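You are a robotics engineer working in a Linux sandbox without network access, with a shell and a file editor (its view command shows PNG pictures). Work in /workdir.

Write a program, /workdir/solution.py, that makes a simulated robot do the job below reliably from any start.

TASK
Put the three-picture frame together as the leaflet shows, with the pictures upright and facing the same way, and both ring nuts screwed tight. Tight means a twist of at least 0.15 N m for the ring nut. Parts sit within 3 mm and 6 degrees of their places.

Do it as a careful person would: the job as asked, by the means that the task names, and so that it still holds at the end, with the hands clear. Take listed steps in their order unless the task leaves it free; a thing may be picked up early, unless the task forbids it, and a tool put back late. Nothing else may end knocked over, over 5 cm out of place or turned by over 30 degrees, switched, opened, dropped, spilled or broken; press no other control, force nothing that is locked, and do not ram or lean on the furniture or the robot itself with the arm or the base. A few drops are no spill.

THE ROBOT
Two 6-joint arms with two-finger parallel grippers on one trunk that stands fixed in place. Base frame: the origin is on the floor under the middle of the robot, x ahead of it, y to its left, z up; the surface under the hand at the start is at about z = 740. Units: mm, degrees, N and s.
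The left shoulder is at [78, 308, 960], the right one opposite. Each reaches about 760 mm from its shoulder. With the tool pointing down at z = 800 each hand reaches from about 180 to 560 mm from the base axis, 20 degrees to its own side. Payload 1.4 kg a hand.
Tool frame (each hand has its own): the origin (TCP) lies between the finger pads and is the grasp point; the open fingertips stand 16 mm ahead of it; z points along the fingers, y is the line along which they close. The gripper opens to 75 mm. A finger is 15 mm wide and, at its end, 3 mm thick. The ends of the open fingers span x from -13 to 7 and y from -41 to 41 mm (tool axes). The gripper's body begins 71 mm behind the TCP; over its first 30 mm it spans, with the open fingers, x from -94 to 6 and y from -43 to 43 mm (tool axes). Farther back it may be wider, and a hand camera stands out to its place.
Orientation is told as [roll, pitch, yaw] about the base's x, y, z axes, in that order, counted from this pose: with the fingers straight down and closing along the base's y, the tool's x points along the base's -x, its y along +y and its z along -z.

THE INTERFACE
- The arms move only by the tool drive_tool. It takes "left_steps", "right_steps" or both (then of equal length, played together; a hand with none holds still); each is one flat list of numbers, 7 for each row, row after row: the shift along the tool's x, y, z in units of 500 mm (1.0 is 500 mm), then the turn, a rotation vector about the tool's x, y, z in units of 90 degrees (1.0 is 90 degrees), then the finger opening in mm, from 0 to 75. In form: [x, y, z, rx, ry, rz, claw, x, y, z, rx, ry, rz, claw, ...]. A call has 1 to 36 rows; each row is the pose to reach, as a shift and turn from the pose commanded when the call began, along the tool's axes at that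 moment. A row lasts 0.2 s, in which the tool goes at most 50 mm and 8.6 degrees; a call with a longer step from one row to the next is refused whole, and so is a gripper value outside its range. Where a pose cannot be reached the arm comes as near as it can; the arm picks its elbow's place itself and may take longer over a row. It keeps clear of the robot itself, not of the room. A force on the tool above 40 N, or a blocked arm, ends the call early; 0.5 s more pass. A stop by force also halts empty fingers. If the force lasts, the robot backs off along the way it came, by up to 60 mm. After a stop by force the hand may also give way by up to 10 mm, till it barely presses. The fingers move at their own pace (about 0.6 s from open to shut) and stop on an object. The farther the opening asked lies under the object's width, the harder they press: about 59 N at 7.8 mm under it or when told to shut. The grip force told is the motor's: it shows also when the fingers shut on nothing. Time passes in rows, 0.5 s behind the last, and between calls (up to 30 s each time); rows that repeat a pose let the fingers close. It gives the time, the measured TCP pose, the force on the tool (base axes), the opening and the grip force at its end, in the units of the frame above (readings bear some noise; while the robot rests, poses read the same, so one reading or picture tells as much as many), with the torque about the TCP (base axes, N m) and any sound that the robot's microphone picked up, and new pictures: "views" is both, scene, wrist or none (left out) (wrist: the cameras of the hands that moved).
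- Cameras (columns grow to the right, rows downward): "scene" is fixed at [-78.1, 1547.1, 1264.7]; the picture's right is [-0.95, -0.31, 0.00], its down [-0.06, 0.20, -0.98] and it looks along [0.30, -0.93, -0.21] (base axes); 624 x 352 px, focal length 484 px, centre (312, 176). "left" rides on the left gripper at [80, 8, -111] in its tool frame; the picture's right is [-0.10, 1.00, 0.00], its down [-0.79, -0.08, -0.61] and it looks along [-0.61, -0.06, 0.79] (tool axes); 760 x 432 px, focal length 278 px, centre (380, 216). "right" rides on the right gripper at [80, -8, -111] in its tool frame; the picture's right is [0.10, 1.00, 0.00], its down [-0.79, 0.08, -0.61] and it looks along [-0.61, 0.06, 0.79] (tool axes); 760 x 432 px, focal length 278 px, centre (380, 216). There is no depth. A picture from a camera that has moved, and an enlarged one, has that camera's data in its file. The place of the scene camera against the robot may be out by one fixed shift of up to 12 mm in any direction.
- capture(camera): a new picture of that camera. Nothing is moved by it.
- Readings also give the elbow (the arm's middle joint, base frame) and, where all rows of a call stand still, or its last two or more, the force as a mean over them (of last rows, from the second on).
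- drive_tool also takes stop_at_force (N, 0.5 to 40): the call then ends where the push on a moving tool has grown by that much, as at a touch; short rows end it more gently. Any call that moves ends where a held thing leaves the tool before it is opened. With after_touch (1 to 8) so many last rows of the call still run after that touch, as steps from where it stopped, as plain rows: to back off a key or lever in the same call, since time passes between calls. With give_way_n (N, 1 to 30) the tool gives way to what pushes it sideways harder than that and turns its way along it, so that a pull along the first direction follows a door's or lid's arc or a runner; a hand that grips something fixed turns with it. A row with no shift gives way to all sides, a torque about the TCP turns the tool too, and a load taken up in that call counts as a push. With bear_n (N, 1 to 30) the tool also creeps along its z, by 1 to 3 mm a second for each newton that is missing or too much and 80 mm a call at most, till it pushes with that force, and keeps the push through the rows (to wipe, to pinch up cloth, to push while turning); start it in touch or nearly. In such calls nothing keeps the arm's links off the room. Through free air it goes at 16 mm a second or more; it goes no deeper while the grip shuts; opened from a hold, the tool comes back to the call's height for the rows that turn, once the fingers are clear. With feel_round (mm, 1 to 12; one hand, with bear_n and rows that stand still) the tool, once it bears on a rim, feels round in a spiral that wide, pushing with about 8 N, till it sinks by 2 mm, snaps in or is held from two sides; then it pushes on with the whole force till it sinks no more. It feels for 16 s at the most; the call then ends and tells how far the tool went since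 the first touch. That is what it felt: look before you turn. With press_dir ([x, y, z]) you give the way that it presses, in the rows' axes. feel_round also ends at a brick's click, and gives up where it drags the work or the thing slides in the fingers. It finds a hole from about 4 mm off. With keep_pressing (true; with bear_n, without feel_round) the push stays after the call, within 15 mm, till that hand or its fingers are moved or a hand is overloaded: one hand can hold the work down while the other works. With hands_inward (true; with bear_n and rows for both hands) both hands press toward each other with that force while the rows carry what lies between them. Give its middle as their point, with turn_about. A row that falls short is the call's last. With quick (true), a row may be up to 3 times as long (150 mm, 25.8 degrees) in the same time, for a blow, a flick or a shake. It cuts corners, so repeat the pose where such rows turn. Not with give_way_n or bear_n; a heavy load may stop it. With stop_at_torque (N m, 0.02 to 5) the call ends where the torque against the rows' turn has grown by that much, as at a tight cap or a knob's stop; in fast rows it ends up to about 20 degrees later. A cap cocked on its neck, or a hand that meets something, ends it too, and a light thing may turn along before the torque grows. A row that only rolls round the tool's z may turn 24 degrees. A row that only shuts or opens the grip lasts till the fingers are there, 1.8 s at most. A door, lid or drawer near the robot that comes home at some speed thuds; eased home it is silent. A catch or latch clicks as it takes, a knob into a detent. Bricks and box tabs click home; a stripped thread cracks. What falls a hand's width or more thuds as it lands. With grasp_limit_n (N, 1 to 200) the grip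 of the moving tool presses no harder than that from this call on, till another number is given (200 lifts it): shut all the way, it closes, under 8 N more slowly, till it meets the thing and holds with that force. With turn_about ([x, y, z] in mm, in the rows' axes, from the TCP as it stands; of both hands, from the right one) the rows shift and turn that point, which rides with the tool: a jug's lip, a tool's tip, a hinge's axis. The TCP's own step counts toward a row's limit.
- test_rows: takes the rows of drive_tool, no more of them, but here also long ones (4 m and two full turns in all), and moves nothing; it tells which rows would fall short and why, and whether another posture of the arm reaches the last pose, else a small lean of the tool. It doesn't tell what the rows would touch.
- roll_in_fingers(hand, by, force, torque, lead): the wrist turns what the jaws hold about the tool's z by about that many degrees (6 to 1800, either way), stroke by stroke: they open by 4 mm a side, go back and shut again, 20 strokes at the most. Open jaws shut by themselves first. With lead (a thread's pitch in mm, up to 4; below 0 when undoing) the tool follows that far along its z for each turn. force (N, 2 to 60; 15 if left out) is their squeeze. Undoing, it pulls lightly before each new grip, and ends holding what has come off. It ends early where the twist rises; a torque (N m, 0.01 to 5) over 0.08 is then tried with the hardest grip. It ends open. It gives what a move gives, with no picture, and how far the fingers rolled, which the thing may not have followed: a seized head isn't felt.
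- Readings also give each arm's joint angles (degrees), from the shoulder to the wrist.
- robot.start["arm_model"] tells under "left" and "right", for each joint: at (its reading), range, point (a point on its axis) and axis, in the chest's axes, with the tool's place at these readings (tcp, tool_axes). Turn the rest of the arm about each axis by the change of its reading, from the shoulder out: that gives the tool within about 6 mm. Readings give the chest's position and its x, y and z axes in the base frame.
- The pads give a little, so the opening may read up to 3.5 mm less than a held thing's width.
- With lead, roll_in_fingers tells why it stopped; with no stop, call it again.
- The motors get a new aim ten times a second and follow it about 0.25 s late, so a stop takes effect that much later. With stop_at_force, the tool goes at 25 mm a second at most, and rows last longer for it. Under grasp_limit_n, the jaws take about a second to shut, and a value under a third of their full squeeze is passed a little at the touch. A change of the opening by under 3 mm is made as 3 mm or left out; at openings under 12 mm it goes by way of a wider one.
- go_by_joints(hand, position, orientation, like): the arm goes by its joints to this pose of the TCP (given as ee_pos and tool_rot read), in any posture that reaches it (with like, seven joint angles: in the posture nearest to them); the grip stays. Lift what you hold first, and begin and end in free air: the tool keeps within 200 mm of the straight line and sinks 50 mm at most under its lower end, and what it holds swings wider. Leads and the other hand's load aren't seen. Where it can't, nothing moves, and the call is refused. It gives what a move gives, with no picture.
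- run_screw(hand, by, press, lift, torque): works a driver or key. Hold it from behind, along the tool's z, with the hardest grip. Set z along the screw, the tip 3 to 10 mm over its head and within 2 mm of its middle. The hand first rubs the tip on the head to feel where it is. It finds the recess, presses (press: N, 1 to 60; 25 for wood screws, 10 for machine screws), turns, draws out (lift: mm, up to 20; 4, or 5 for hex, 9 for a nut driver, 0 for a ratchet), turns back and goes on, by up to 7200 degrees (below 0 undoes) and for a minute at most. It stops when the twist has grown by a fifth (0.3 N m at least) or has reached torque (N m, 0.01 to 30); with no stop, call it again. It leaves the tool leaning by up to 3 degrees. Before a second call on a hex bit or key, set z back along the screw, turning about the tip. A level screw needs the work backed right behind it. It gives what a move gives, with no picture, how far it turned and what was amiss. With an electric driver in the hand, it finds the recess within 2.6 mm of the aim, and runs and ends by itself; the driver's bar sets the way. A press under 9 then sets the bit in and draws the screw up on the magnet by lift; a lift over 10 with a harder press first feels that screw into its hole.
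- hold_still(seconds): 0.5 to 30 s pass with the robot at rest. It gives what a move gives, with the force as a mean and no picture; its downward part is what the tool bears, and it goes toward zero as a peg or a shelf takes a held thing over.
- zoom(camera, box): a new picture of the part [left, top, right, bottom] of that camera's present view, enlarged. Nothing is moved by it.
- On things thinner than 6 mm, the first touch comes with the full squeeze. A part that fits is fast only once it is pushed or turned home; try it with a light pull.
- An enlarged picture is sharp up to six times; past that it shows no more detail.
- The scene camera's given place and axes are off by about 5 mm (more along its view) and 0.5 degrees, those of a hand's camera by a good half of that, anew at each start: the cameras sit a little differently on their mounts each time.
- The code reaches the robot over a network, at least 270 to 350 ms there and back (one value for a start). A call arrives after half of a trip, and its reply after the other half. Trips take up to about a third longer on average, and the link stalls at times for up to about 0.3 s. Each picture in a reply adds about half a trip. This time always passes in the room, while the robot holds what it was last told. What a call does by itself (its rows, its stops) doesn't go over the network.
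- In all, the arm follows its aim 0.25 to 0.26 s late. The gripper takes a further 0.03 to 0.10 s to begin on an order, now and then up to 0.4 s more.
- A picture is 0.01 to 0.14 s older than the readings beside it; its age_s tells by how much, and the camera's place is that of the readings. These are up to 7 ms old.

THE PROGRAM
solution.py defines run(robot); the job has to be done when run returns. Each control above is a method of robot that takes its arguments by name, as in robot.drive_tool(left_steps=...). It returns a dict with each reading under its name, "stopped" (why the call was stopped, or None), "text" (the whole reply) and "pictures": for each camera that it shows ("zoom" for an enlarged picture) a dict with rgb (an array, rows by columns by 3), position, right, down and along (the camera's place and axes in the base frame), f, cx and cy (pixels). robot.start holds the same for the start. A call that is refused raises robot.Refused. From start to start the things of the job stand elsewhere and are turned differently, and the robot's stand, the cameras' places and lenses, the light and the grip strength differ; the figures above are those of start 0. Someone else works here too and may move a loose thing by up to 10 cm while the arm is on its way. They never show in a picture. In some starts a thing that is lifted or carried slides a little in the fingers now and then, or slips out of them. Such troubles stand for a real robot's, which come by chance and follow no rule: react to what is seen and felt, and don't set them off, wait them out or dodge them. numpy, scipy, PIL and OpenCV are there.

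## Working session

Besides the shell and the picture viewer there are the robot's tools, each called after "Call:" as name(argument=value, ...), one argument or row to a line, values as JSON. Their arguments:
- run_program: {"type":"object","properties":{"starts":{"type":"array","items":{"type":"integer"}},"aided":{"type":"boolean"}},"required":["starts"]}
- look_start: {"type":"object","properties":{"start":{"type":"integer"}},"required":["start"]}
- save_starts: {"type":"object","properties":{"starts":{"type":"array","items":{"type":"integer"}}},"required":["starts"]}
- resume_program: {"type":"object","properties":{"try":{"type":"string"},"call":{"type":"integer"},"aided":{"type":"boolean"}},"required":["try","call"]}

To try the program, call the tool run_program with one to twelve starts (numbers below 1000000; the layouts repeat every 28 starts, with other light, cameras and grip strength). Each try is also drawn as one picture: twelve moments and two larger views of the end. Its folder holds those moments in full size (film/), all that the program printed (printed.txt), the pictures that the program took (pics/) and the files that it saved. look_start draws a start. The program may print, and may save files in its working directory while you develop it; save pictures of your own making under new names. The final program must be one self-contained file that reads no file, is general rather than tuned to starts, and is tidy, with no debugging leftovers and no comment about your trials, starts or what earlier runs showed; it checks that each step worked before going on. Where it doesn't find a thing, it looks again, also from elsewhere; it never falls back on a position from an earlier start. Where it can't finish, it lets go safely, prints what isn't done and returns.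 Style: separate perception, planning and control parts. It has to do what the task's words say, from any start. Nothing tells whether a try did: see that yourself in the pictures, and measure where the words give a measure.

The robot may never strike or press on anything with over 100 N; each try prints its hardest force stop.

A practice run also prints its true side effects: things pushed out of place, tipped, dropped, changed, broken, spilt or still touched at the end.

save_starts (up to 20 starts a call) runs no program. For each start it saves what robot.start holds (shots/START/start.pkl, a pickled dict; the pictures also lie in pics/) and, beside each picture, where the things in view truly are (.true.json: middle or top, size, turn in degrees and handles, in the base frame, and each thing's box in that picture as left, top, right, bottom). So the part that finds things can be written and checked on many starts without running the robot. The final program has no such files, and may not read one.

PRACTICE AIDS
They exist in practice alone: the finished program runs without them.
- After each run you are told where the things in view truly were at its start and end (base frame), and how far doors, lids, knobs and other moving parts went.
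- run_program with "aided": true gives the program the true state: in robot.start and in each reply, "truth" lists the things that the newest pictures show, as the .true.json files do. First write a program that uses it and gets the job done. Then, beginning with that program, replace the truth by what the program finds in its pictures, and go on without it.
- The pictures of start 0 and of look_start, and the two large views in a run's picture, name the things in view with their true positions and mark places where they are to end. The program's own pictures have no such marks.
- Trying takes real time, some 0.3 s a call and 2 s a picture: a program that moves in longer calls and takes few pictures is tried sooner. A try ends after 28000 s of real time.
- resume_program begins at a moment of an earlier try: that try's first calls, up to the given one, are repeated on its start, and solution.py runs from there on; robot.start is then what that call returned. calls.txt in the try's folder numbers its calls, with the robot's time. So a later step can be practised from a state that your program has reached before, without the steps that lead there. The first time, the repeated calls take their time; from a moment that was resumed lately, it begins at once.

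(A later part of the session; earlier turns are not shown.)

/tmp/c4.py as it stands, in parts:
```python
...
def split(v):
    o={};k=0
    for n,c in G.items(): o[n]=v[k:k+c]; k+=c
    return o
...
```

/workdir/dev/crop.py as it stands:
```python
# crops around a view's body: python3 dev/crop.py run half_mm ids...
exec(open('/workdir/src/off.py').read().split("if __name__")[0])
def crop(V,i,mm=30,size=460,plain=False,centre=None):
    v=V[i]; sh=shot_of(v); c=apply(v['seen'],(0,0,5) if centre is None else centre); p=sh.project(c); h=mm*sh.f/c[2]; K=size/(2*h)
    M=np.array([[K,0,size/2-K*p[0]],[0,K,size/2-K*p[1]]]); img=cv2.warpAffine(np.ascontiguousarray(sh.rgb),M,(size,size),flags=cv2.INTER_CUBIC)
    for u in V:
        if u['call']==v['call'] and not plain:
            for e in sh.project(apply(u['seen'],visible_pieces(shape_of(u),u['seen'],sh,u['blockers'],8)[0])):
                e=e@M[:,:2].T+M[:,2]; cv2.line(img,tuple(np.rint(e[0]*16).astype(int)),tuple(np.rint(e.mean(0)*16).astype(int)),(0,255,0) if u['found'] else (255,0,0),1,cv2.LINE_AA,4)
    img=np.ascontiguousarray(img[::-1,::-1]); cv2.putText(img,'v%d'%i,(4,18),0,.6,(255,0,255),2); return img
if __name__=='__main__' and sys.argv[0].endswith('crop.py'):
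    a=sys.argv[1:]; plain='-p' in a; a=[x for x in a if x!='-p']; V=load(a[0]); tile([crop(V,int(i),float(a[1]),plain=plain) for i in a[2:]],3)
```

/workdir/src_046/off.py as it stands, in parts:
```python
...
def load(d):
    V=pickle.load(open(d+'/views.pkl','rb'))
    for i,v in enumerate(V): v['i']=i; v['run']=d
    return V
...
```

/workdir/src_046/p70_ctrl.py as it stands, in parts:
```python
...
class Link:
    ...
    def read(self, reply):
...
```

Call:
run_program(
  starts=[86,93,94,100,112,113,115,117,119,124],
  aided=true,
)

```text
start 86: the program ran to its end; ended at 1713 s after 834 calls; force stops 0; side effects: none; picture: runs/048_start86/film.png
truly, at the start (base frame, mm): grooved post middle [302.0, 237.0, 788.0], turned -92.0 degrees; grooved post middle [298.0, 147.0, 788.0], turned -92.0 degrees; grooved post middle [372.0, 234.0, 788.0], turned -92.0 degrees; grooved post middle [368.0, 144.0, 788.0], turned -92.0 degrees; small flower picture middle [405.0, -495.0, 780.0], turned -84.0 degrees; small elephant picture middle [306.0, -505.0, 780.0], turned -84.0 degrees; small fish picture middle [505.0, -485.0, 780.0], turned -84.0 degrees; head rail middle [396.0, -397.0, 753.0], turned 6.0 degrees; ring nut middle [493.0, 162.0, 751.0], turned -165.0 degrees; ring nut middle [527.0, 235.0, 751.0], turned 62.0 degrees; foot rail middle [415.0, -130.0, 815.0], turned -90.0 degrees; frame holder middle [415.0, -130.0, 753.0], turned -90.0 degrees; frame post tray middle [400.0, 183.0, 748.0], turned -92.0 degrees; small picture tray middle [402.0, -459.0, 749.0], turned -84.0 degrees
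truly, at the end (base frame, mm): grooved post middle [415.0, -8.0, 810.0], turned -90.0 degrees; grooved post middle [415.0, -170.0, 810.0], turned -90.0 degrees; grooved post middle [415.0, -89.0, 810.0], turned 90.0 degrees; grooved post middle [415.0, -251.0, 810.0], turned 90.0 degrees; small flower picture middle [415.0, -48.0, 812.0], turned -90.0 degrees; small elephant picture middle [415.0, -130.0, 812.0], turned -90.0 degrees; small fish picture middle [415.0, -210.0, 812.0], turned -90.0 degrees; head rail middle [415.0, -129.0, 856.0], turned 90.0 degrees; ring nut middle [414.0, -271.0, 882.0], turned -65.0 degrees; ring nut middle [415.0, 11.0, 882.0], turned -55.0 degrees; small picture tray middle [402.0, -459.0, 749.0], turned -84.0 degrees; frame post tray middle [400.0, 183.0, 748.0], turned -92.0 degrees; foot rail middle [415.0, -130.0, 815.0], turned -90.0 degrees; frame holder middle [415.0, -130.0, 753.0], turned -90.0 degrees
The frame is put together.

start 93: the program ran to its end; ended at 1938 s after 965 calls; force stops 0; side effects: none; picture: runs/048_start93/film.png
truly, at the start (base frame, mm): grooved post middle [322.0, 388.0, 788.0], turned -93.0 degrees; grooved post middle [317.0, 298.0, 788.0], turned -93.0 degrees; grooved post middle [392.0, 384.0, 788.0], turned -93.0 degrees; grooved post middle [387.0, 294.0, 788.0], turned -93.0 degrees; small flower picture middle [387.0, -388.0, 780.0], turned -86.0 degrees; small elephant picture middle [288.0, -396.0, 780.0], turned -86.0 degrees; small fish picture middle [487.0, -380.0, 780.0], turned -86.0 degrees; head rail middle [380.0, -290.0, 753.0], turned 4.0 degrees; ring nut middle [551.0, 328.0, 751.0], turned 168.0 degrees; ring nut middle [576.0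, 135.0, 746.0], turned 167.0 degrees; foot rail middle [415.0, -30.0, 815.0], turned -90.0 degrees; frame holder middle [415.0, -30.0, 753.0], turned -90.0 degrees; frame post tray middle [419.0, 332.0, 748.0], turned -93.0 degrees; small picture tray middle [385.0, -352.0, 749.0], turned -86.0 degrees
truly, at the end (base frame, mm): grooved post middle [414.0, -151.0, 810.0], turned 90.0 degrees; grooved post middle [415.0, 92.0, 810.0], turned 90.0 degrees; grooved post middle [415.0, -70.0, 810.0], turned 90.0 degrees; grooved post middle [415.0, 11.0, 810.0], turned -90.0 degrees; small flower picture middle [415.0, 51.0, 812.0], turned -90.0 degrees; small elephant picture middle [416.0, -29.0, 812.0], turned -90.0 degrees; small fish picture middle [415.0, -110.0, 812.0], turned -91.0 degrees; head rail middle [414.0, -30.0, 856.0], turned 90.0 degrees; ring nut middle [415.0, -171.0, 882.0], turned 68.0 degrees; ring nut middle [416.0, 111.0, 882.0], turned -58.0 degrees; small picture tray middle [385.0, -352.0, 749.0], turned -86.0 degrees; frame post tray middle [419.0, 332.0, 748.0], turned -93.0 degrees
Trouble: the right arm was stopped: stopped in row 4 (right hand): the held thing left the tool; the commanded pose is now the measured one.
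Trouble: the right arm was stopped: stopped in row 5 (right hand): the held thing left the tool; the commanded pose is now the measured one.
Trouble: the ring nut cannot be brought over its place.
The frame is put together.

start 94: the program ran to its end; ended at 1621 s after 848 calls; force stops 0; side effects: none; picture: runs/048_start94/film.png
truly, at the start (base frame, mm): grooved post middle [351.0, 401.0, 788.0], turned -89.0 degrees; grooved post middle [353.0, 311.0, 788.0], turned -89.0 degrees; grooved post middle [421.0, 402.0, 788.0], turned -89.0 degrees; grooved post middle [422.0, 312.0, 788.0], turned -89.0 degrees; small flower picture middle [438.0, -348.0, 780.0], turned -87.0 degrees; small elephant picture middle [338.0, -352.0, 780.0], turned -87.0 degrees; small fish picture middle [538.0, -344.0, 780.0], turned -87.0 degrees; head rail middle [434.0, -250.0, 753.0], turned 3.0 degrees; ring nut middle [562.0, 218.0, 746.0], turned -179.0 degrees; ring nut middle [539.0, 367.0, 751.0], turned -123.0 degrees; foot rail middle [465.0, 20.0, 815.0], turned -90.0 degrees; frame holder middle [465.0, 20.0, 753.0], turned -90.0 degrees; frame post tray middle [452.0, 353.0, 748.0], turned -89.0 degrees; small picture tray middle [437.0, -312.0, 749.0], turned -87.0 degrees
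truly, at the end (base frame, mm): grooved post middle [464.0, -101.0, 810.0], turned 90.0 degrees; grooved post middle [465.0, 142.0, 810.0], turned 90.0 degrees; grooved post middle [465.0, -20.0, 810.0], turned -90.0 degrees; grooved post middle [465.0, 61.0, 810.0], turned -90.0 degrees; small flower picture middle [465.0, 101.0, 812.0], turned -90.0 degrees; small elephant picture middle [465.0, 21.0, 812.0], turned -90.0 degrees; small fish picture middle [464.0, -61.0, 812.0], turned -91.0 degrees; head rail middle [465.0, 21.0, 856.0], turned 90.0 degrees; ring nut middle [466.0, 161.0, 882.0], turned 84.0 degrees; ring nut middle [465.0, -121.0, 882.0], turned 60.0 degrees; frame post tray middle [452.0, 353.0, 748.0], turned -89.0 degrees; small picture tray middle [436.0, -312.0, 749.0], turned -87.0 degrees
The frame is put together.

start 100: the program ran to its end; ended at 1772 s after 863 calls; force stops 0; side effects: none; picture: runs/048_start100/film.png
truly, at the start (base frame, mm): grooved post middle [343.0, 262.0, 788.0], turned -99.0 degrees; grooved post middle [330.0, 173.0, 788.0], turned -99.0 degrees; grooved post middle [412.0, 252.0, 788.0], turned -99.0 degrees; grooved post middle [399.0, 163.0, 788.0], turned -99.0 degrees; small flower picture middle [445.0, -507.0, 780.0], turned -85.0 degrees; small elephant picture middle [346.0, -516.0, 780.0], turned -85.0 degrees; small fish picture middle [545.0, -498.0, 780.0], turned -85.0 degrees; head rail middle [437.0, -410.0, 753.0], turned 5.0 degrees; ring nut middle [636.0, 195.0, 746.0], turned 2.0 degrees; ring nut middle [519.0, 127.0, 751.0], turned -53.0 degrees; foot rail middle [465.0, -130.0, 815.0], turned -90.0 degrees; frame holder middle [465.0, -130.0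, 753.0], turned -90.0 degrees; frame post tray middle [434.0, 198.0, 748.0], turned -99.0 degrees; small picture tray middle [442.0, -471.0, 749.0], turned -85.0 degrees
truly, at the end (base frame, mm): grooved post middle [466.0, -8.0, 810.0], turned -90.0 degrees; grooved post middle [465.0, -170.0, 810.0], turned -90.0 degrees; grooved post middle [466.0, -89.0, 810.0], turned -90.0 degrees; grooved post middle [465.0, -251.0, 810.0], turned -90.0 degrees; small flower picture middle [466.0, -49.0, 812.0], turned -90.0 degrees; small elephant picture middle [465.0, -129.0, 812.0], turned -90.0 degrees; small fish picture middle [465.0, -210.0, 812.0], turned -90.0 degrees; head rail middle [465.0, -130.0, 856.0], turned 90.0 degrees; ring nut middle [466.0, 11.0, 882.0], turned 19.0 degrees; ring nut middle [464.0, -271.0, 882.0], turned 54.0 degrees; small picture tray middle [442.0, -471.0, 749.0], turned -85.0 degrees; frame post tray middle [434.0, 198.0, 748.0], turned -98.0 degrees; foot rail middle [465.0, -130.0, 815.0], turned -90.0 degrees; frame holder middle [465.0, -130.0, 753.0], turned -90.0 degrees
The frame is put together.

start 112: the program ran to its end; ended at 1727 s after 834 calls; force stops 0; side effects: none; picture: runs/048_start112/film.png
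truly, at the start (base frame, mm): grooved post middle [358.0, 239.0, 788.0], turned -96.0 degrees; grooved post middle [349.0, 149.0, 788.0], turned -96.0 degrees; grooved post middle [427.0, 232.0, 788.0], turned -96.0 degrees; grooved post middle [418.0, 142.0, 788.0], turned -96.0 degrees; small flower picture middle [439.0, -479.0, 780.0], turned -92.0 degrees; small elephant picture middle [339.0, -477.0, 780.0], turned -92.0 degrees; small fish picture middle [539.0, -482.0, 780.0], turned -92.0 degrees; head rail middle [442.0, -381.0, 753.0], turned -2.0 degrees; ring nut middle [597.0, 177.0, 751.0], turned -161.0 degrees; ring nut middle [535.0, 88.0, 751.0], turned -138.0 degrees; foot rail middle [465.0, -130.0, 815.0], turned -90.0 degrees; frame holder middle [465.0, -130.0, 753.0], turned -90.0 degrees; small picture tray middle [440.0, -443.0, 749.0], turned -92.0 degrees; frame post tray middle [452.0, 179.0, 748.0], turned -96.0 degrees
truly, at the end (base frame, mm): grooved post middle [465.0, -8.0, 810.0], turned 90.0 degrees; grooved post middle [465.0, -170.0, 810.0], turned -90.0 degrees; grooved post middle [465.0, -89.0, 810.0], turned -90.0 degrees; grooved post middle [465.0, -251.0, 810.0], turned -90.0 degrees; small flower picture middle [465.0, -49.0, 812.0], turned -90.0 degrees; small elephant picture middle [465.0, -130.0, 812.0], turned -90.0 degrees; small fish picture middle [464.0, -211.0, 812.0], turned -90.0 degrees; head rail middle [465.0, -129.0, 856.0], turned 90.0 degrees; ring nut middle [466.0, 11.0, 882.0], turned 24.0 degrees; ring nut middle [464.0, -271.0, 882.0], turned 40.0 degrees; small picture tray middle [440.0, -443.0, 749.0], turned -92.0 degrees; frame post tray middle [453.0, 179.0, 748.0], turned -96.0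 degrees; foot rail middle [465.0, -130.0, 815.0], turned -90.0 degrees; frame holder middle [465.0, -130.0, 753.0], turned -90.0 degrees
The frame is put together.

start 113: the program ran to its end; ended at 1905 s after 917 calls; force stops 0; side effects: none; picture: runs/048_start113/film.png
truly, at the start (base frame, mm): grooved post middle [360.0, 314.0, 788.0], turned -94.0 degrees; grooved post middle [355.0, 224.0, 788.0], turned -94.0 degrees; grooved post middle [430.0, 310.0, 788.0], turned -94.0 degrees; grooved post middle [424.0, 220.0, 788.0], turned -94.0 degrees; small flower picture middle [445.0, -454.0, 780.0], turned -85.0 degrees; small elephant picture middle [346.0, -462.0, 780.0], turned -85.0 degrees; small fish picture middle [545.0, -445.0, 780.0], turned -85.0 degrees; head rail middle [437.0, -356.0, 753.0], turned 5.0 degrees; ring nut middle [551.0, 104.0, 746.0], turned 113.0 degrees; ring nut middle [606.0, 214.0, 753.0], turned 155.0 degrees; foot rail middle [465.0, -80.0, 815.0], turned -90.0 degrees; frame holder middle [465.0, -80.0, 753.0], turned -90.0 degrees; small picture tray middle [442.0, -418.0, 749.0], turned -85.0 degrees; frame post tray middle [457.0, 258.0, 748.0], turned -94.0 degrees
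truly, at the end (base frame, mm): grooved post middle [466.0, 41.0, 810.0], turned -90.0 degrees; grooved post middle [465.0, -120.0, 810.0], turned 89.0 degrees; grooved post middle [466.0, -40.0, 810.0], turned -90.0 degrees; grooved post middle [465.0, -201.0, 810.0], turned 90.0 degrees; small flower picture middle [466.0, 0.0, 812.0], turned -90.0 degrees; small elephant picture middle [465.0, -80.0, 812.0], turned -90.0 degrees; small fish picture middle [465.0, -161.0, 812.0], turned -90.0 degrees; head rail middle [465.0, -80.0, 856.0], turned 90.0 degrees; ring nut middle [464.0, -221.0, 882.0], turned -49.0 degrees; ring nut middle [466.0, 61.0, 882.0], turned 19.0 degrees; small picture tray middle [442.0, -418.0, 749.0], turned -85.0 degrees; frame post tray middle [457.0, 258.0, 748.0], turned -94.0 degrees
The frame is put together.

start 115: the program ran to its end; ended at 1798 s after 921 calls; force stops 0; side effects: none; picture: runs/048_start115/film.png
truly, at the start (base frame, mm): grooved post middle [286.0, 301.0, 788.0], turned -75.0 degrees; grooved post middle [310.0, 214.0, 788.0], turned -75.0 degrees; grooved post middle [354.0, 319.0, 788.0], turned -75.0 degrees; grooved post middle [377.0, 232.0, 788.0], turned -75.0 degrees; small flower picture middle [378.0, -449.0, 780.0], turned -92.0 degrees; small elephant picture middle [278.0, -445.0, 780.0], turned -92.0 degrees; small fish picture middle [478.0, -452.0, 780.0], turned -92.0 degrees; head rail middle [381.0, -351.0, 753.0], turned -2.0 degrees; ring nut middle [554.0, 254.0, 754.0], turned 110.0 degrees; ring nut middle [528.0, 298.0, 751.0], turned -66.0 degrees; frame post tray middle [396.0, 278.0, 748.0], turned -75.0 degrees; foot rail middle [415.0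, -80.0, 815.0], turned -90.0 degrees; frame holder middle [415.0, -80.0, 753.0], turned -90.0 degrees; small picture tray middle [379.0, -413.0, 749.0], turned -92.0 degrees
truly, at the end (base frame, mm): grooved post middle [416.0, 42.0, 810.0], turned -90.0 degrees; grooved post middle [415.0, -120.0, 810.0], turned 90.0 degrees; grooved post middle [415.0, -39.0, 810.0], turned -90.0 degrees; grooved post middle [415.0, -201.0, 810.0], turned 90.0 degrees; small flower picture middle [415.0, 1.0, 812.0], turned -90.0 degrees; small elephant picture middle [415.0, -80.0, 812.0], turned -90.0 degrees; small fish picture middle [415.0, -161.0, 812.0], turned -90.0 degrees; head rail middle [415.0, -80.0, 856.0], turned 90.0 degrees; ring nut middle [414.0, -221.0, 882.0], turned -57.0 degrees; ring nut middle [416.0, 61.0, 882.0], turned 36.0 degrees; small picture tray middle [379.0, -413.0, 749.0], turned -92.0 degrees; frame post tray middle [396.0, 278.0, 748.0], turned -75.0 degrees; foot rail middle [415.0, -80.0, 815.0], turned -90.0 degrees
The frame is put together.

start 117: the program ran to its end; ended at 1779 s after 934 calls; force stops 0; side effects: none; picture: runs/048_start117/film.png
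truly, at the start (base frame, mm): grooved post middle [345.0, 340.0, 788.0], turned -96.0 degrees; grooved post middle [336.0, 250.0, 788.0], turned -96.0 degrees; grooved post middle [415.0, 332.0, 788.0], turned -96.0 degrees; grooved post middle [405.0, 243.0, 788.0], turned -96.0 degrees; small flower picture middle [447.0, -385.0, 780.0], turned -92.0 degrees; small elephant picture middle [347.0, -382.0, 780.0], turned -92.0 degrees; small fish picture middle [547.0, -388.0, 780.0], turned -92.0 degrees; head rail middle [450.0, -287.0, 753.0], turned -2.0 degrees; ring nut middle [539.0, 260.0, 751.0], turned -100.0 degrees; ring nut middle [590.0, 293.0, 754.0], turned 64.0 degrees; foot rail middle [465.0, -30.0, 815.0], turned -90.0 degrees; frame holder middle [465.0, -30.0, 753.0], turned -90.0 degrees; frame post tray middle [439.0, 279.0, 748.0], turned -96.0 degrees; small picture tray middle [448.0, -349.0, 749.0], turned -92.0 degrees
truly, at the end (base frame, mm): grooved post middle [465.0, 92.0, 810.0], turned -90.0 degrees; grooved post middle [465.0, -70.0, 810.0], turned 90.0 degrees; grooved post middle [465.0, 11.0, 810.0], turned -90.0 degrees; grooved post middle [465.0, -151.0, 810.0], turned 90.0 degrees; small flower picture middle [466.0, 51.0, 812.0], turned -90.0 degrees; small elephant picture middle [465.0, -30.0, 812.0], turned -90.0 degrees; small fish picture middle [465.0, -111.0, 812.0], turned -90.0 degrees; head rail middle [465.0, -30.0, 856.0], turned 90.0 degrees; ring nut middle [465.0, -171.0, 882.0], turned -45.0 degrees; ring nut middle [465.0, 111.0, 882.0], turned 14.0 degrees; small picture tray middle [448.0, -349.0, 749.0], turned -92.0 degrees; frame post tray middle [439.0, 279.0, 748.0], turned -96.0 degrees
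The frame is put together.

start 119: the program ran to its end; ended at 1862 s after 967 calls; force stops 0; side effects: none; picture: runs/048_start119/film.png
truly, at the start (base frame, mm): grooved post middle [400.0, 240.0, 788.0], turned -90.0 degrees; grooved post middle [400.0, 150.0, 788.0], turned -90.0 degrees; grooved post middle [470.0, 240.0, 788.0], turned -90.0 degrees; grooved post middle [470.0, 150.0, 788.0], turned -90.0 degrees; small flower picture middle [512.0, -500.0, 780.0], turned -90.0 degrees; small elephant picture middle [412.0, -500.0, 780.0], turned -90.0 degrees; small fish picture middle [612.0, -499.0, 780.0], turned -90.0 degrees; head rail middle [511.0, -402.0, 753.0], turned 0.0 degrees; ring nut middle [570.0, 240.0, 763.0], turned -90.0 degrees; ring nut middle [664.0, 75.0, 746.0], turned -66.0 degrees; foot rail middle [515.0, -130.0, 815.0], turned -90.0 degrees; frame holder middle [515.0, -130.0, 753.0], turned -90.0 degrees; small picture tray middle [512.0, -464.0, 749.0], turned -90.0 degrees; frame post tray middle [500.0, 190.0, 748.0], turned -90.0 degrees
truly, at the end (base frame, mm): grooved post middle [516.0, -9.0, 810.0], turned -90.0 degrees; grooved post middle [515.0, -170.0, 810.0], turned -90.0 degrees; grooved post middle [515.0, -89.0, 810.0], turned -90.0 degrees; grooved post middle [515.0, -251.0, 810.0], turned -90.0 degrees; small flower picture middle [516.0, -49.0, 812.0], turned -90.0 degrees; small elephant picture middle [515.0, -130.0, 812.0], turned -90.0 degrees; small fish picture middle [515.0, -211.0, 812.0], turned -90.0 degrees; head rail middle [515.0, -130.0, 856.0], turned 90.0 degrees; ring nut middle [515.0, -271.0, 882.0], turned 86.0 degrees; ring nut middle [516.0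, 11.0, 882.0], turned 17.0 degrees; small picture tray middle [512.0, -478.0, 749.0], turned -90.0 degrees; frame post tray middle [500.0, 190.0, 748.0], turned -90.0 degrees
Trouble: the head rail is not in the fingers.
The frame is put together.

start 124: the program ran to its end; ended at 2149 s after 1127 calls; force stops 0; side effects: none; picture: runs/048_start124/film.png
truly, at the start (base frame, mm): grooved post middle [392.0, 292.0, 788.0], turned -93.0 degrees; grooved post middle [387.0, 202.0, 788.0], turned -93.0 degrees; grooved post middle [461.0, 289.0, 788.0], turned -93.0 degrees; grooved post middle [457.0, 199.0, 788.0], turned -93.0 degrees; small flower picture middle [493.0, -476.0, 780.0], turned -90.0 degrees; small elephant picture middle [393.0, -476.0, 780.0], turned -90.0 degrees; small fish picture middle [593.0, -476.0, 780.0], turned -90.0 degrees; head rail middle [493.0, -378.0, 753.0], turned 0.0 degrees; ring nut middle [622.0, 204.0, 751.0], turned 82.0 degrees; ring nut middle [637.0, 62.0, 746.0], turned 117.0 degrees; small picture tray middle [493.0, -440.0, 749.0], turned -90.0 degrees; frame post tray middle [489.0, 237.0, 748.0], turned -93.0 degrees
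truly, at the end (base frame, mm): grooved post middle [516.0, -8.0, 810.0], turned -90.0 degrees; grooved post middle [515.0, -169.0, 810.0], turned -90.0 degrees; grooved post middle [516.0, -89.0, 810.0], turned -90.0 degrees; grooved post middle [515.0, -250.0, 810.0], turned -90.0 degrees; small flower picture middle [516.0, -48.0, 812.0], turned -90.0 degrees; small elephant picture middle [515.0, -129.0, 812.0], turned -90.0 degrees; small fish picture middle [515.0, -210.0, 812.0], turned -90.0 degrees; head rail middle [515.0, -129.0, 856.0], turned 90.0 degrees; ring nut middle [515.0, -270.0, 882.0], turned 49.0 degrees; ring nut middle [516.0, 12.0, 882.0], turned 79.0 degrees; small picture tray middle [493.0, -440.0, 749.0], turned -90.0 degrees; frame post tray middle [489.0, 237.0, 748.0], turned -93.0 degrees
Trouble: the ring nut is not in the fingers.
Trouble: the ring nut is not in the fingers.
Trouble: the ring nut is not in the fingers.
Trouble: the ring nut is not in the fingers.
The frame is put together.
```

```bash
cd /workdir && cp -r src src_048 && W=170 ./nt 048_start93 | awk '/DONE.*head rail/{f=1} f' | grep -v "twist\|nut z" | cut -c1-150 | head -120
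```

```text
DONE c480 t873 the head rail
D v515 l ring nut score 0.80  sup [0.84 0.84 0.84] 50 at 553,316 tilt 2 dz 1 true 12
move ring nut 1.12 left lean 104 16.00 [444.90 333.35 756.17] False
  near [2.54 0.13 1.73 -0.02 -0.50 0.05]
take ring nut left miss [1.90 -1.59 0.09 -0.09 0.26 0.02] width 14.80
put down 5 [-1.88 -1.33 0.46]
move ring nut 0.37 left lean 73 24.00 [416.20 -173.22 868.07] True
  near [0.14 0.20 -0.20 -0.15 -0.01 0.30]
take ring nut left miss [-0.47 -0.45 -0.17 -0.07 -0.55 0.39] width 23.00
  view [0.47 -0.88 -0.08] [206.07 169.20 -110.71] q [49.45 32.46 104.09 -23.99 80.54 -3.05]
  level [-0.05 0.18 0.18] [-0.27 0.06 -0.67 0.20 -0.06 -0.07]
  aim 0 [-1.97 0.66] h 10.1 [0.06 -0.36 0.23]
  aim 1 [-1.42 1.14] h 5.9 [-0.01 -0.01 0.25]
  aim 2 [0.07 -0.54] h 7.8 [-0.01 -0.64 0.32]
  PECK c520 [-0.25 -0.00 -4.52]
  nut at [-0.12 -0.39 -4.59 -0.11 0.72 0.35]
SETTLED ring nut True [-0.00 -0.02 0.25 -0.05 0.16 -2.40] ([415.0, -171.0, 887.0], 30.0, 0)
DONE c525 t955 putting on the right ring nut
swing right 110.00 -70.00 10.00
STOP 543 stopped in row 23 (right hand): the held thing left the tool; the commanded pose is now the measured one
DONE c605 t1207 running down the right ring nut
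D v593 l ring nut score 0.90  sup [0.85 0.85 0.85] 46 at 574,124 tilt 1 dz -5 true 11
move ring nut 1.29 left lean 79 17.88 [445.00 333.70 756.18] False
  near [-1.48 5.88 0.31 -0.81 -0.49 0.83]
  near [-0.22 1.03 -0.03 0.14 -0.19 0.34]
take ring nut left miss [0.14 -0.18 -0.03 0.04 -0.25 0.08] width 14.40
put down 5 [-3.92 -2.93 0.27]
move ring nut 1.01 left lean 105 16.00 [445.00 333.70 756.18] False
  near [0.26 1.31 1.68 -0.14 0.44 0.39]
take ring nut left miss [0.11 -0.58 -0.37 -0.06 0.40 0.37] width 15.60
put down 5 [0.60 0.11 0.91]
move ring nut 1.68 left lean 105 16.00 [534.83 328.24 756.19] False
  near [-0.67 2.41 -0.03 0.18 -0.11 0.21]
take ring nut left miss [0.14 0.44 -1.36 0.15 -0.11 0.21] width 15.60
put down 5 [-1.05 1.11 1.10]
move ring nut 0.69 left lean 73 24.00 [417.76 108.92 867.92] True
  near [0.52 1.02 -3.17 -0.25 -0.23 0.05]
take ring nut left miss [-0.61 -0.31 -1.24 0.50 -0.11 0.04] width 23.00
  view [0.12 -0.99 -0.08] [208.22 164.24 -109.85] q [6.24 13.72 124.01 6.91 26.39 -51.16]
  level [0.12 0.21 0.46] [-0.32 -0.88 -0.29 1.00 0.35 -0.64]
  aim 0 [-2.55 2.51] h 6.2 [0.31 0.28 0.93]
  aim 1 [3.60 0.73] h 7.8 [1.48 0.00 0.76]
  aim 2 [4.05 0.22] h 9.0 [2.26 -0.31 0.81]
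  aim 3 [1.53 -0.72] h 7.7 [2.70 -0.44 0.62]
  level [0.51 0.20 -0.21] [-0.26 -1.00 -0.51 1.00 0.09 -0.65]
  aim 4 [-1.54 -0.53] h 7.6 [0.43 0.03 -0.26]
  aim 5 [3.44 -0.55] h 10.3 [1.67 -0.44 -0.04]
  aim 6 [4.09 -0.60] h 9.5 [2.36 -0.63 -0.08]
  aim 7 [4.17 -0.64] h 9.4 [3.21 -0.88 -0.08]
  level [1.79 -0.48 -0.04] [-0.26 -0.97 -0.58 1.00 0.08 -1.00]
  aim 8 [2.69 -0.48] h 12.8 [1.79 -0.48 -0.04]
  aim 9 [4.60 -0.74] h 10.1 [2.29 -0.68 -0.60]
  aim 10 [1.67 -0.72] h 7.8 [2.31 -0.78 -0.52]
  aim 11 [4.31 -0.35] h 10.5 [3.76 -1.18 -0.43]
  level [1.09 -0.63 -0.13] [-0.28 -0.93 -0.56 1.00 0.06 -0.93]
  aim 12 [1.43 -0.25] h 12.9 [1.09 -0.63 -0.13]
  aim 13 [4.67 -0.57] h 9.8 [1.63 -0.72 -0.23]
  aim 14 [3.46 -0.57] h 7.6 [1.80 -0.96 -0.39]
  aim 15 [2.90 -0.51] h 8.4 [2.71 -1.23 -0.36]
  level [1.89 -0.49 -0.09] [-0.28 -1.00 -0.55 1.00 0.03 -1.00]
  aim 16 [3.07 -0.22] h 12.8 [1.89 -0.49 -0.09]
  aim 17 [2.98 -0.05] h 9.3 [2.28 -0.53 -0.09]
  aim 18 [3.85 -0.77] h 9.0 [3.12 -0.90 -0.04]
  level [1.50 -0.44 -0.01] [-0.28 -1.00 -0.56 1.00 -0.00 -1.00]
  aim 19 [2.92 -0.52] h 13.3 [1.50 -0.48 0.05]
  aim 20 [2.49 -0.46] h 9.1 [1.73 -0.51 0.01]
  aim 21 [3.86 -0.62] h 9.4 [2.70 -0.79 -0.00]
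  level [1.73 -0.61 0.13] [-0.29 -0.85 -0.84 1.00 -0.01 -1.00]
  aim 22 [2.42 -0.57] h 13.9 [1.73 -0.61 0.13]
  aim 23 [4.05 -0.86] h 8.3 [2.00 -0.71 0.12]
TROUBLE c706 the ring nut cannot be brought over its place
  view [0.07 -0.99 -0.09] [211.03 163.48 -110.87] q [6.90 14.79 122.14 7.60 26.54 -51.98]
  level [0.63 -0.31 0.06] [-0.15 -1.00 -0.39 1.00 0.00 -0.84]
  aim 0 [1.82 -0.32] h 9.7 [0.63 -0.17 0.12]
  aim 1 [3.96 -0.71] h 10.3 [1.61 -0.50 0.12]
  aim 2 [1.38 -1.05] h 8.5 [2.01 -0.60 0.04]
  aim 3 [3.17 -1.94] h 8.0 [2.75 -0.87 -0.00]
  level [0.79 -0.17 -0.08] [-0.28 -0.96 -0.46 1.00 -0.02 -0.68]
  aim 4 [0.35 -0.90] h 12.4 [0.77 -0.23 -0.01]
  aim 5 [2.28 0.24] h 7.8 [0.74 -0.30 0.26]
  aim 6 [3.18 -1.34] h 10.4 [1.82 -0.70 0.14]
  aim 7 [4.63 -0.90] h 10.8 [2.68 -0.94 0.21]
  level [1.60 -0.33 -0.04] [-0.31 -1.00 -0.57 1.00 -0.05 -0.88]
  aim 8 [2.13 -0.23] h 11.7 [1.60 -0.33 -0.04]
  aim 9 [3.40 -0.94] h 9.3 [2.16 -0.67 -0.47]
  aim 10 [3.49 -0.45] h 9.8 [2.82 -0.98 -0.32]
  level [1.63 -0.57 -0.33] [-0.30 -1.00 -0.53 1.00 -0.01 -0.92]
  aim 11 [2.23 -0.20] h 12.8 [1.63 -0.57 -0.33]
  aim 12 [2.90 -0.39] h 8.7 [1.80 -0.72 -0.17]
  aim 13 [4.07 -0.40] h 9.8 [2.81 -0.95 -0.26]
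  level [1.48 -0.59 -0.22] [-0.30 -0.82 -0.59 1.00 -0.02 -0.81]
  aim 14 [0.94 -0.16] h 13.4 [1.45 -0.52 -0.38]
  PECK c738 [1.04 -0.71 -4.45]
  nut at [0.21 0.07 -4.55 -0.63 -0.12 -0.05]
SETTLED ring nut True [0.01 0.03 0.12 0.66 0.49 -2.47] ([415.0, 111.0, 887.0], 11.0, 0)
DONE c743 t1457 putting on the left ring nut
swing left 65.00 -115.00 10.00
DONE c895 t1822 tightening the left ring nut
swing right 110.00 -70.00 10.00
DONE c964 t1934 tightening the right ring nut
```

```bash
cd /workdir && W=170 ./nt 048_start119 | awk '/DONE.*picture 3/{f=1} f' | grep -v "  aim\|level" | head -24; echo; W=170 ./nt 048_start124 | awk '/DONE.*head rail/{f=1} f' | grep "^move\|^take\|TROUBLE\|DONE\|hook\|dragged\|near\|D v.*nut" | cut -c1-150 | head -80
```

```text
DONE c389 t653 picture 3
move head rail 0.35 right lean 40 34.00 [520.61 -130.49 847.10] True
  near [-0.16 -2.81 0.59 -0.22 -0.28 0.72]
take head rail right miss [-1.32 -0.24 -0.55 -0.24 -0.07 -0.09] width 3.20
TROUBLE c398 the head rail is not in the fingers
ORIENT left False 0.92/23 0.96/12 0.99/6 0.79/12 0.71/15
ORIENT left False 0.92/23 0.96/12 0.99/6 0.79/12 0.71/15
D v454 l leaflet score 0.64  sup [0.99] 13 at 850,-170 tilt 3 dz -1 
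D v455 l head rail score 0.81  sup [0.89 0.89 0.89] 51 at 493,-440 tilt 0 dz -3 true 16
D v456 l tray score 0.90  sup [0.99] 33 at 520,200 tilt 0 dz -0 true 22
D v457 l ring nut score 0.71  sup [0.90 0.90 0.90] 46 at 583,244 tilt 1 dz 0 true 14
D v458 l ring nut score 0.38 LOST sup [0.45 0.45 0.44] 39 at 271,-191 tilt 9 dz 3 true 475
D v461 l ring nut score 0.72  sup [0.81 0.81 0.81] 37 at 682,85 tilt 11 dz -5 true 21
ORIENT right False 0.98/35 0.92/14 0.84/14 0.88/9 0.91/14
ORIENT right False 0.98/35 0.92/14 0.84/14 0.88/9 0.91/14
D v477 r tray score 0.89  sup [0.94] 47 at 520,-470 tilt 1 dz 4 true 11
move head rail 0.46 right lean 40 34.00 [524.18 -130.68 847.02] True
  near [2.04 -0.10 0.72 0.04 -0.45 -0.17]
take head rail right miss [0.20 -0.04 -0.25 -0.14 -0.14 0.01] width 33.40
  view [-0.04 0.82 -0.57] [221.29 -142.77 -60.49] q [8.96 42.79 63.56 66.12 49.87 -76.88]
  view [-0.03 0.82 -0.57] [167.40 -207.71 -205.66] q [8.96 42.79 63.57 66.13 49.87 -76.88]
  PECK c459 [-1.53 -0.21 -10.84] [-0.65 -0.17 -6.26]
  ends [0.08 0.06 89.91] [-0.59 0.02 85.51]
  ends [-0.12 -0.53 78.49] [0.27 -0.62 71.38]

DONE c467 t745 the head rail
D v482 l ring nut score 0.83  sup [0.89 0.89 0.89] 47 at 622,196 tilt 0 dz 1 true 8
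move ring nut 1.52 left lean 140 17.88 [410.35 -204.76 751.44] False
  near [2.31 -0.01 -0.73 -0.04 0.45 0.30]
take ring nut left miss [-1.72 -1.39 -0.53 0.01 0.17 -0.08] width 14.30
move ring nut 0.99 right lean 93 16.00 [411.70 -134.77 751.40] False
  near [-0.13 1.07 -0.51 -0.20 0.26 0.06]
take ring nut right miss [-0.11 1.07 -0.58 -0.21 0.32 0.09] width 14.90
move ring nut 0.29 right lean 73 24.00 [514.14 -277.79 868.20] True
  near [-1.16 -1.39 -0.32 0.29 -0.13 0.36]
take ring nut right miss [-0.48 0.04 -0.47 0.15 -0.28 -0.32] width 22.90
DONE c528 t864 putting on the right ring nut
DONE c600 t1090 running down the right ring nut
D v562 l ring nut score 0.76  sup [0.86 0.86 0.86] 46 at 628,49 tilt 0 dz -5 true 16
move ring nut 1.95 left lean 124 17.88 [518.22 235.75 756.15] False
  near [-0.93 1.99 -0.47 -0.15 0.21 -0.22]
take ring nut left miss [-1.55 1.50 -0.62 0.39 -0.11 0.01] width 0.00
TROUBLE c611 the ring nut is not in the fingers
D v581 l ring nut score 0.86  sup [0.89 0.89 0.88] 43 at 643,25 tilt 0 dz -7 true 16
D v612 l ring nut score 0.76  sup [0.90 0.90 0.90] 46 at 646,25 tilt 0 dz -4 true 15
  hook 22 [0.86 -0.67 23.46]
  hook 16 [-0.34 -1.35 16.54]
  hook -1.00 [0.69 -1.35 0.99]
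  dragged [-55.00 0.00 0.00] [-50.75 -0.64 1.98]
D v620 l ring nut score 0.74  sup [0.89 0.89 0.89] 50 at 592,28 tilt 31 dz -3 true 14
move ring nut 2.04 left lean 93 16.00 [517.76 234.95 755.91] False
  near [0.02 -0.68 -0.88 -0.34 0.21 -0.11]
take ring nut left miss [-1.98 -1.26 -2.18 -0.22 -0.01 -0.14] width 0.00
TROUBLE c658 the ring nut is not in the fingers
D v639 l ring nut score 0.88  sup [0.83 0.83 0.83] 43 at 604,16 tilt 11 dz -6 true 15
D v669 l ring nut score 0.84  sup [0.89 0.89 0.89] 51 at 607,16 tilt 11 dz -5 true 14
  hook 22 [-1.41 -0.57 21.99]
  hook 16 [2.28 -1.78 19.50]
  hook -1.00 [-0.01 -0.85 0.01]
  dragged [0.00 55.00 0.00] [2.04 52.61 -0.22]
D v677 l ring nut score 0.78  sup [0.88 0.88 0.88] 50 at 613,61 tilt 12 dz -4 true 15
move ring nut 1.35 left lean 73 16.00 [413.65 -64.29 751.45] False
  near [0.38 0.16 -0.93 0.04 -0.01 -0.26]
take ring nut left miss [-0.40 1.85 -0.96 -0.01 -0.09 0.01] width 0.00
TROUBLE c705 the ring nut is not in the fingers
D v696 l ring nut score 0.84  sup [0.85 0.84 0.84] 29 at 634,52 tilt 11 dz -7 true 16
D v701 l ring nut score 0.91  sup [0.81 0.81 0.81] 38 at 634,55 tilt 11 dz -4 true 13
D v728 l ring nut score 0.75  sup [0.89 0.89 0.89] 45 at 631,55 tilt 11 dz -4 true 14
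  hook 22 [0.87 0.80 23.17]
  hook 16 [1.06 0.73 18.12]
  hook -1.00 [0.27 0.73 -0.39]
  dragged [-55.00 0.00 0.00] [-50.93 -0.34 -0.10]
D v736 l ring nut score 0.79  sup [0.85 0.85 0.85] 51 at 589,49 tilt 11 dz -4 true 14
move ring nut 2.10 left lean 114 19.75 [517.72 235.94 756.37] False
  near [1.28 -0.21 0.59 -0.33 0.27 -0.11]
take ring nut left miss [0.79 1.44 -0.18 -0.32 0.29 -0.45] width 14.30
TROUBLE c753 the ring nut is not in the fingers
D v755 l ring nut score 0.81  sup [0.79 0.79 0.79] 42 at 592,46 tilt 11 dz -5 true 10
D v785 l ring nut score 0.72  sup [0.91 0.90 0.90] 48 at 592,46 tilt 11 dz -3 true 10
move ring nut 1.98 left lean 124 17.88 [514.48 235.39 755.97] False
  near [1.94 2.88 1.24 -0.00 0.05 0.41]
take ring nut left miss [-0.54 1.15 0.72 0.05 0.11 -0.07] width 14.90
move ring nut 1.10 left lean 75 16.00 [413.36 -64.17 751.47] False
  near [0.19 -0.38 -0.05 0.26 0.11 0.03]
take ring nut left miss [-0.41 0.63 -0.51 -0.33 0.22 0.33] width 14.40
move ring nut 0.28 right lean 73 24.00 [519.67 4.62 868.51] True
  near [-0.04 -0.16 -2.06 0.29 -0.03 0.24]
take ring nut right miss [-1.44 -0.62 -0.89 0.27 -0.22 0.16] width 22.80
DONE c838 t1555 putting on the left ring nut
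DONE c1030 t1996 tightening the left ring nut
DONE c1126 t2145 tightening the right ring nut
```

```bash
cd /workdir && W=170 ./nt 048_start119 | head -30 | cut -c1-150; sed -n '388,400p' runs/048_start119/calls.txt | cut -c1-150; ls runs/048_start119/pics | sed -n '1,5p'; cat dev/full.py | head -40
```

```text
== 048_start119
D v4 l foot rail score 1.00  sup [0.99] 98 at 514,-111 tilt 2 dz -7 true 19
D v6 l leaflet score 0.71  sup [1.00] 12 at 860,-120 tilt 1 dz 1 
D v7 l head rail score 0.95  sup [0.93 0.93 0.93] 56 at 542,-384 tilt 1 dz -1 true 36
D v8 l post score 1.00  sup [0.84 0.84 0.52] 35 at 397,244 tilt 0 dz -4 true 5
D v9 l post score 1.00  sup [0.85 0.85 0.85] 41 at 403,157 tilt 0 dz -2 true 8
D v10 l post score 1.00  sup [0.85 0.85 0.60] 39 at 466,247 tilt 0 dz -3 true 8
D v11 l ring nut score 0.71  sup [0.90 0.90 0.90] 46 at 571,253 tilt 0 dz 1 true 13
D v12 l ring nut score 0.38 LOST sup [0.45 0.40 0.36] 29 at 682,154 tilt 33 dz 7 true 81
D v13 l ring nut score 0.37 LOST sup [0.44 0.44 0.40] 40 at 283,-191 tilt 9 dz -1 true 465
D v14 l ring nut score 0.37  sup [0.89 0.87 0.82] 25 at 661,88 tilt 12 dz -2 true 13
D v15 l ring nut score 0.27 LOST sup [0.33 0.30 0.29] 39 at 469,148 tilt 23 dz -0 true 137
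D v19 l post score 1.00  sup [0.83 0.63 0.54] 39 at 466,166 tilt 1 dz -12 true 16
D v20 l tray score 0.87  sup [0.94] 43 at 510,200 tilt 1 dz -3 true 14
D v21 l ring nut score 0.29  sup [0.59 0.59 0.41] 18 at 265,-35 tilt 10 dz 5 true 411
D v27 l ring nut score 0.70  sup [0.83 0.83 0.83] 38 at 682,94 tilt 11 dz -8 true 26
ORIENT right False 0.79/64
ORIENT right False 0.79/64
D v37 r leaflet score 0.88  sup [0.99] 31 at 840,-150 tilt 3 dz 1 
D v40 r picture score 0.73  sup [0.86 0.81 0.77] 32 at 526,-503 tilt 0 dz -1 true 14
D v41 r picture score 0.57  sup [0.87 0.85 0.81] 32 at 418,-503 tilt 0 dz -2 true 7
D v42 r tray score 0.85  sup [0.90] 45 at 530,-470 tilt 0 dz 3 true 19
D v47 r picture score 0.67  sup [0.84 0.84 0.84] 27 at 616,-494 tilt 0 dz -1 true 6
R foot rail [3.64 -0.86 0.17] yaw -0 tilt 0/0  
R head rail [2.97 -0.64 -0.30] yaw 0 tilt 0/0  
R post [4.26 0.84 -0.05] yaw 1 tilt 0/0  
R post [3.91 0.49 -0.12] yaw 0 tilt 0/0  
R post [4.37 0.92 -0.20] yaw 1 tilt 0/0  
R ring nut [3.88 0.41 -0.48] yaw -0 tilt 1/0  
R post [4.85 0.13 -0.10] yaw -2 tilt 0/0  
388 653.8 s drive_tool
389 654.2 s zoom
390 661.3 s drive_tool
391 662.5 s drive_tool
392 665.9 s drive_tool
393 666.2 s capture
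394 666.8 s capture
395 668.8 s drive_tool
396 669.1 s capture
397 671.1 s drive_tool
398 672.7 s drive_tool
399 674.2 s drive_tool
400 675.9 s drive_tool
000_left.json
000_left.png
000_right.json
000_right.png
000_scene.json
# whole views: python3 dev/full.py [-p] run ids...
exec(open('/workdir/dev/crop.py').read().split("if __name__")[0] if False else open('/workdir/src/off.py').read().split("if __name__")[0])
a=sys.argv[1:]; plain='-p' in a; a=[x for x in a if x!='-p']; V=load(a[0]); out=[]
for i in map(int,a[1:]):
    v=V[i]; sh=shot_of(v); img=np.ascontiguousarray(sh.rgb).copy()
    for u in V:
        if u['call']==v['call'] and not plain:
            for e in sh.project(apply(u['seen'],visible_pieces(shape_of(u),u['seen'],sh,u['blockers'],8)[0])):
                cv2.line(img,tuple(np.rint(e[0]*16).astype(int)),tuple(np.rint(e.mean(0)*16).astype(int)),(0,255,0) if u['found'] else (255,0,0),1,cv2.LINE_AA,4)
    img=np.ascontiguousarray(img[::-1,::-1]); cv2.putText(img,'v%d'%i,(4,18),0,.6,(255,0,255),2); out.append(img)
tile(out,2)
```

```bash
cd /workdir && W=170 ./nt 047_start101 | awk '/DONE.*picture 3/{f=1} f' | grep -v "  aim\|level" | head -14;  W=170 ./nt 047_start101 | grep "head rail" | head; python3 - <<'E'
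import glob,re,numpy as np
C=[]
for f in glob.glob('/workdir/runs/04[678]_*/notes.txt'):
    for l in open(f):
        if l.startswith('  level'):
            v=re.findall(r'\[([^\]]*)\]',l)
            C.append([float(x) for x in v[1].split()])
C=np.array(C); print(len(C)); print((np.abs(C)>0.97).mean(0)); print(np.percentile(C,[1,10,50,90,99],axis=0))
E
```

```text
DONE c444 t718 picture 3
move head rail 0.31 right lean 35 34.00 [469.13 -20.14 846.91] True
  near [1.10 -2.76 -0.36 -0.19 0.48 -0.06]
take head rail right miss [-6.09 -1.17 -7.96 0.14 -0.51 -0.28]
TROUBLE c452 the fingers do not get around the head rail
ORIENT left False 0.96/36 0.72/17 0.98/12 0.69/11 0.89/26
ORIENT left False 0.96/36 0.72/17 0.98/12 0.69/11 0.89/26
D v503 l leaflet score 0.64  sup [0.99] 8 at 790,20 tilt 2 dz -0 
D v504 l head rail score 0.81  sup [0.90 0.90 0.90] 54 at 444,-314 tilt 1 dz -2 true 13
D v505 l tray score 0.86  sup [0.93] 37 at 460,-360 tilt 0 dz 1 true 9
D v506 l ring nut score 0.81  sup [0.88 0.88 0.88] 43 at 562,280 tilt 0 dz -1 true 18
D v507 l ring nut score 0.80  sup [0.82 0.82 0.82] 42 at 586,343 tilt 1 dz -2 true 24
D v509 l leaflet score 0.78  sup [1.00] 23 at 780,20 tilt 3 dz -2 
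D v510 l tray score 0.94  sup [0.97] 49 at 490,350 tilt 0 dz 0 true 12
D v7 l head rail score 0.88  sup [0.93 0.93 0.93] 57 at 451,-293 tilt 1 dz -0 true 5
R head rail [8.69 10.10 -0.15] yaw 1 tilt 0/0  
move head rail 0.31 right lean 35 34.00 [469.13 -20.14 846.91] True
take head rail right miss [-6.09 -1.17 -7.96 0.14 -0.51 -0.28]
TROUBLE c452 the fingers do not get around the head rail
D v504 l head rail score 0.81  sup [0.90 0.90 0.90] 54 at 444,-314 tilt 1 dz -2 true 13
move head rail 0.99 right lean 30 34.00 [471.17 -20.06 846.88] True
take head rail right miss [0.19 -1.05 -0.50 -0.23 -0.27 -0.30] width 33.60
SETTLED head rail False [-0.28 0.00 -0.03 0.05 -0.05 0.16] ([465.0, -30.0, 856.0], 90.0, 0)
SETTLED head rail True [-0.17 0.00 0.26 -0.01 -0.29 0.05] ([465.0, -30.0, 856.0], 90.0, 0)
372
[0.         0.01612903 0.         0.03225806 0.         0.01075269]
[[-0.2929 -1.     -0.7532 -0.6016 -0.32   -0.9503]
 [-0.11   -0.349  -0.469  -0.359  -0.11   -0.15  ]
 [-0.01    0.02   -0.16   -0.02    0.01   -0.025 ]
 [ 0.07    0.24    0.18    0.309   0.14    0.11  ]
 [ 0.1558  0.3829  0.3929  1.      0.2229  0.2329]]
```

```bash
cd /workdir && python3 - <<'E'
exec(open('/workdir/src/off.py').read().split("if __name__")[0])
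V=load('runs/048_start119')
for i,v in enumerate(V):
    if 389<=v['call']<=398: print(i,v['call'],v.get('kind') or v.get('name'),v['found'],{k:(round(x,2) if isinstance(x,float) else x) for k,x in v.items() if k in('support','pieces','side')}, [k for k in v])
V=load('runs/047_start101')
for i,v in enumerate(V):
    if 444<=v['call']<=452: print(i,v['call'],v.get('kind') or v.get('name'),v['found'],{k:(round(x,2) if isinstance(x,float) else x) for k,x in v.items() if k in('support','pieces','side')})
E
```

```text
436 389 foot rail True {'side': 'right', 'support': 0.96} ['jpg', 'f', 'cx', 'cy', 'name', 'side', 'expected', 'doubt', 'blockers', 'seen', 'support', 'found', 'opening', 'camera', 'reading', 'call', 'i', 'run']
437 389 post True {'side': 'right', 'support': 0.99} ['jpg', 'f', 'cx', 'cy', 'name', 'side', 'expected', 'doubt', 'blockers', 'seen', 'support', 'found', 'opening', 'camera', 'reading', 'call', 'i', 'run']
438 389 post True {'side': 'right', 'support': 0.96} ['jpg', 'f', 'cx', 'cy', 'name', 'side', 'expected', 'doubt', 'blockers', 'seen', 'support', 'found', 'opening', 'camera', 'reading', 'call', 'i', 'run']
439 389 picture True {'side': 'right', 'support': 0.99} ['jpg', 'f', 'cx', 'cy', 'name', 'side', 'expected', 'doubt', 'blockers', 'seen', 'support', 'found', 'opening', 'camera', 'reading', 'call', 'i', 'run']
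440 393 head rail False {'side': 'right', 'support': 0.22} ['jpg', 'f', 'cx', 'cy', 'name', 'side', 'expected', 'doubt', 'blockers', 'seen', 'support', 'found', 'opening', 'camera', 'reading', 'call', 'i', 'run']
441 394 head rail True {'side': 'right', 'support': 0.56} ['jpg', 'f', 'cx', 'cy', 'name', 'side', 'expected', 'doubt', 'blockers', 'seen', 'support', 'found', 'opening', 'camera', 'reading', 'call', 'i', 'run']
442 396 head rail True {'side': 'right', 'support': 0.56} ['jpg', 'f', 'cx', 'cy', 'name', 'side', 'expected', 'doubt', 'blockers', 'seen', 'support', 'found', 'opening', 'camera', 'reading', 'call', 'i', 'run']
485 444 foot rail True {'side': 'right', 'support': 0.89}
486 444 post True {'side': 'right', 'support': 0.96}
487 444 post True {'side': 'right', 'support': 0.92}
488 444 picture True {'side': 'right', 'support': 0.92}
489 448 head rail False {'side': 'right', 'support': 0.17}
490 449 head rail True {'side': 'right', 'support': 0.56}
491 451 head rail True {'side': 'right', 'support': 0.56}
```

```bash
cd /workdir && python3 dev/full.py runs/048_start119 440 441 && cp view/a.png view/b.png && python3 dev/full.py runs/047_start101 489 490
```

```text
(no output)
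```

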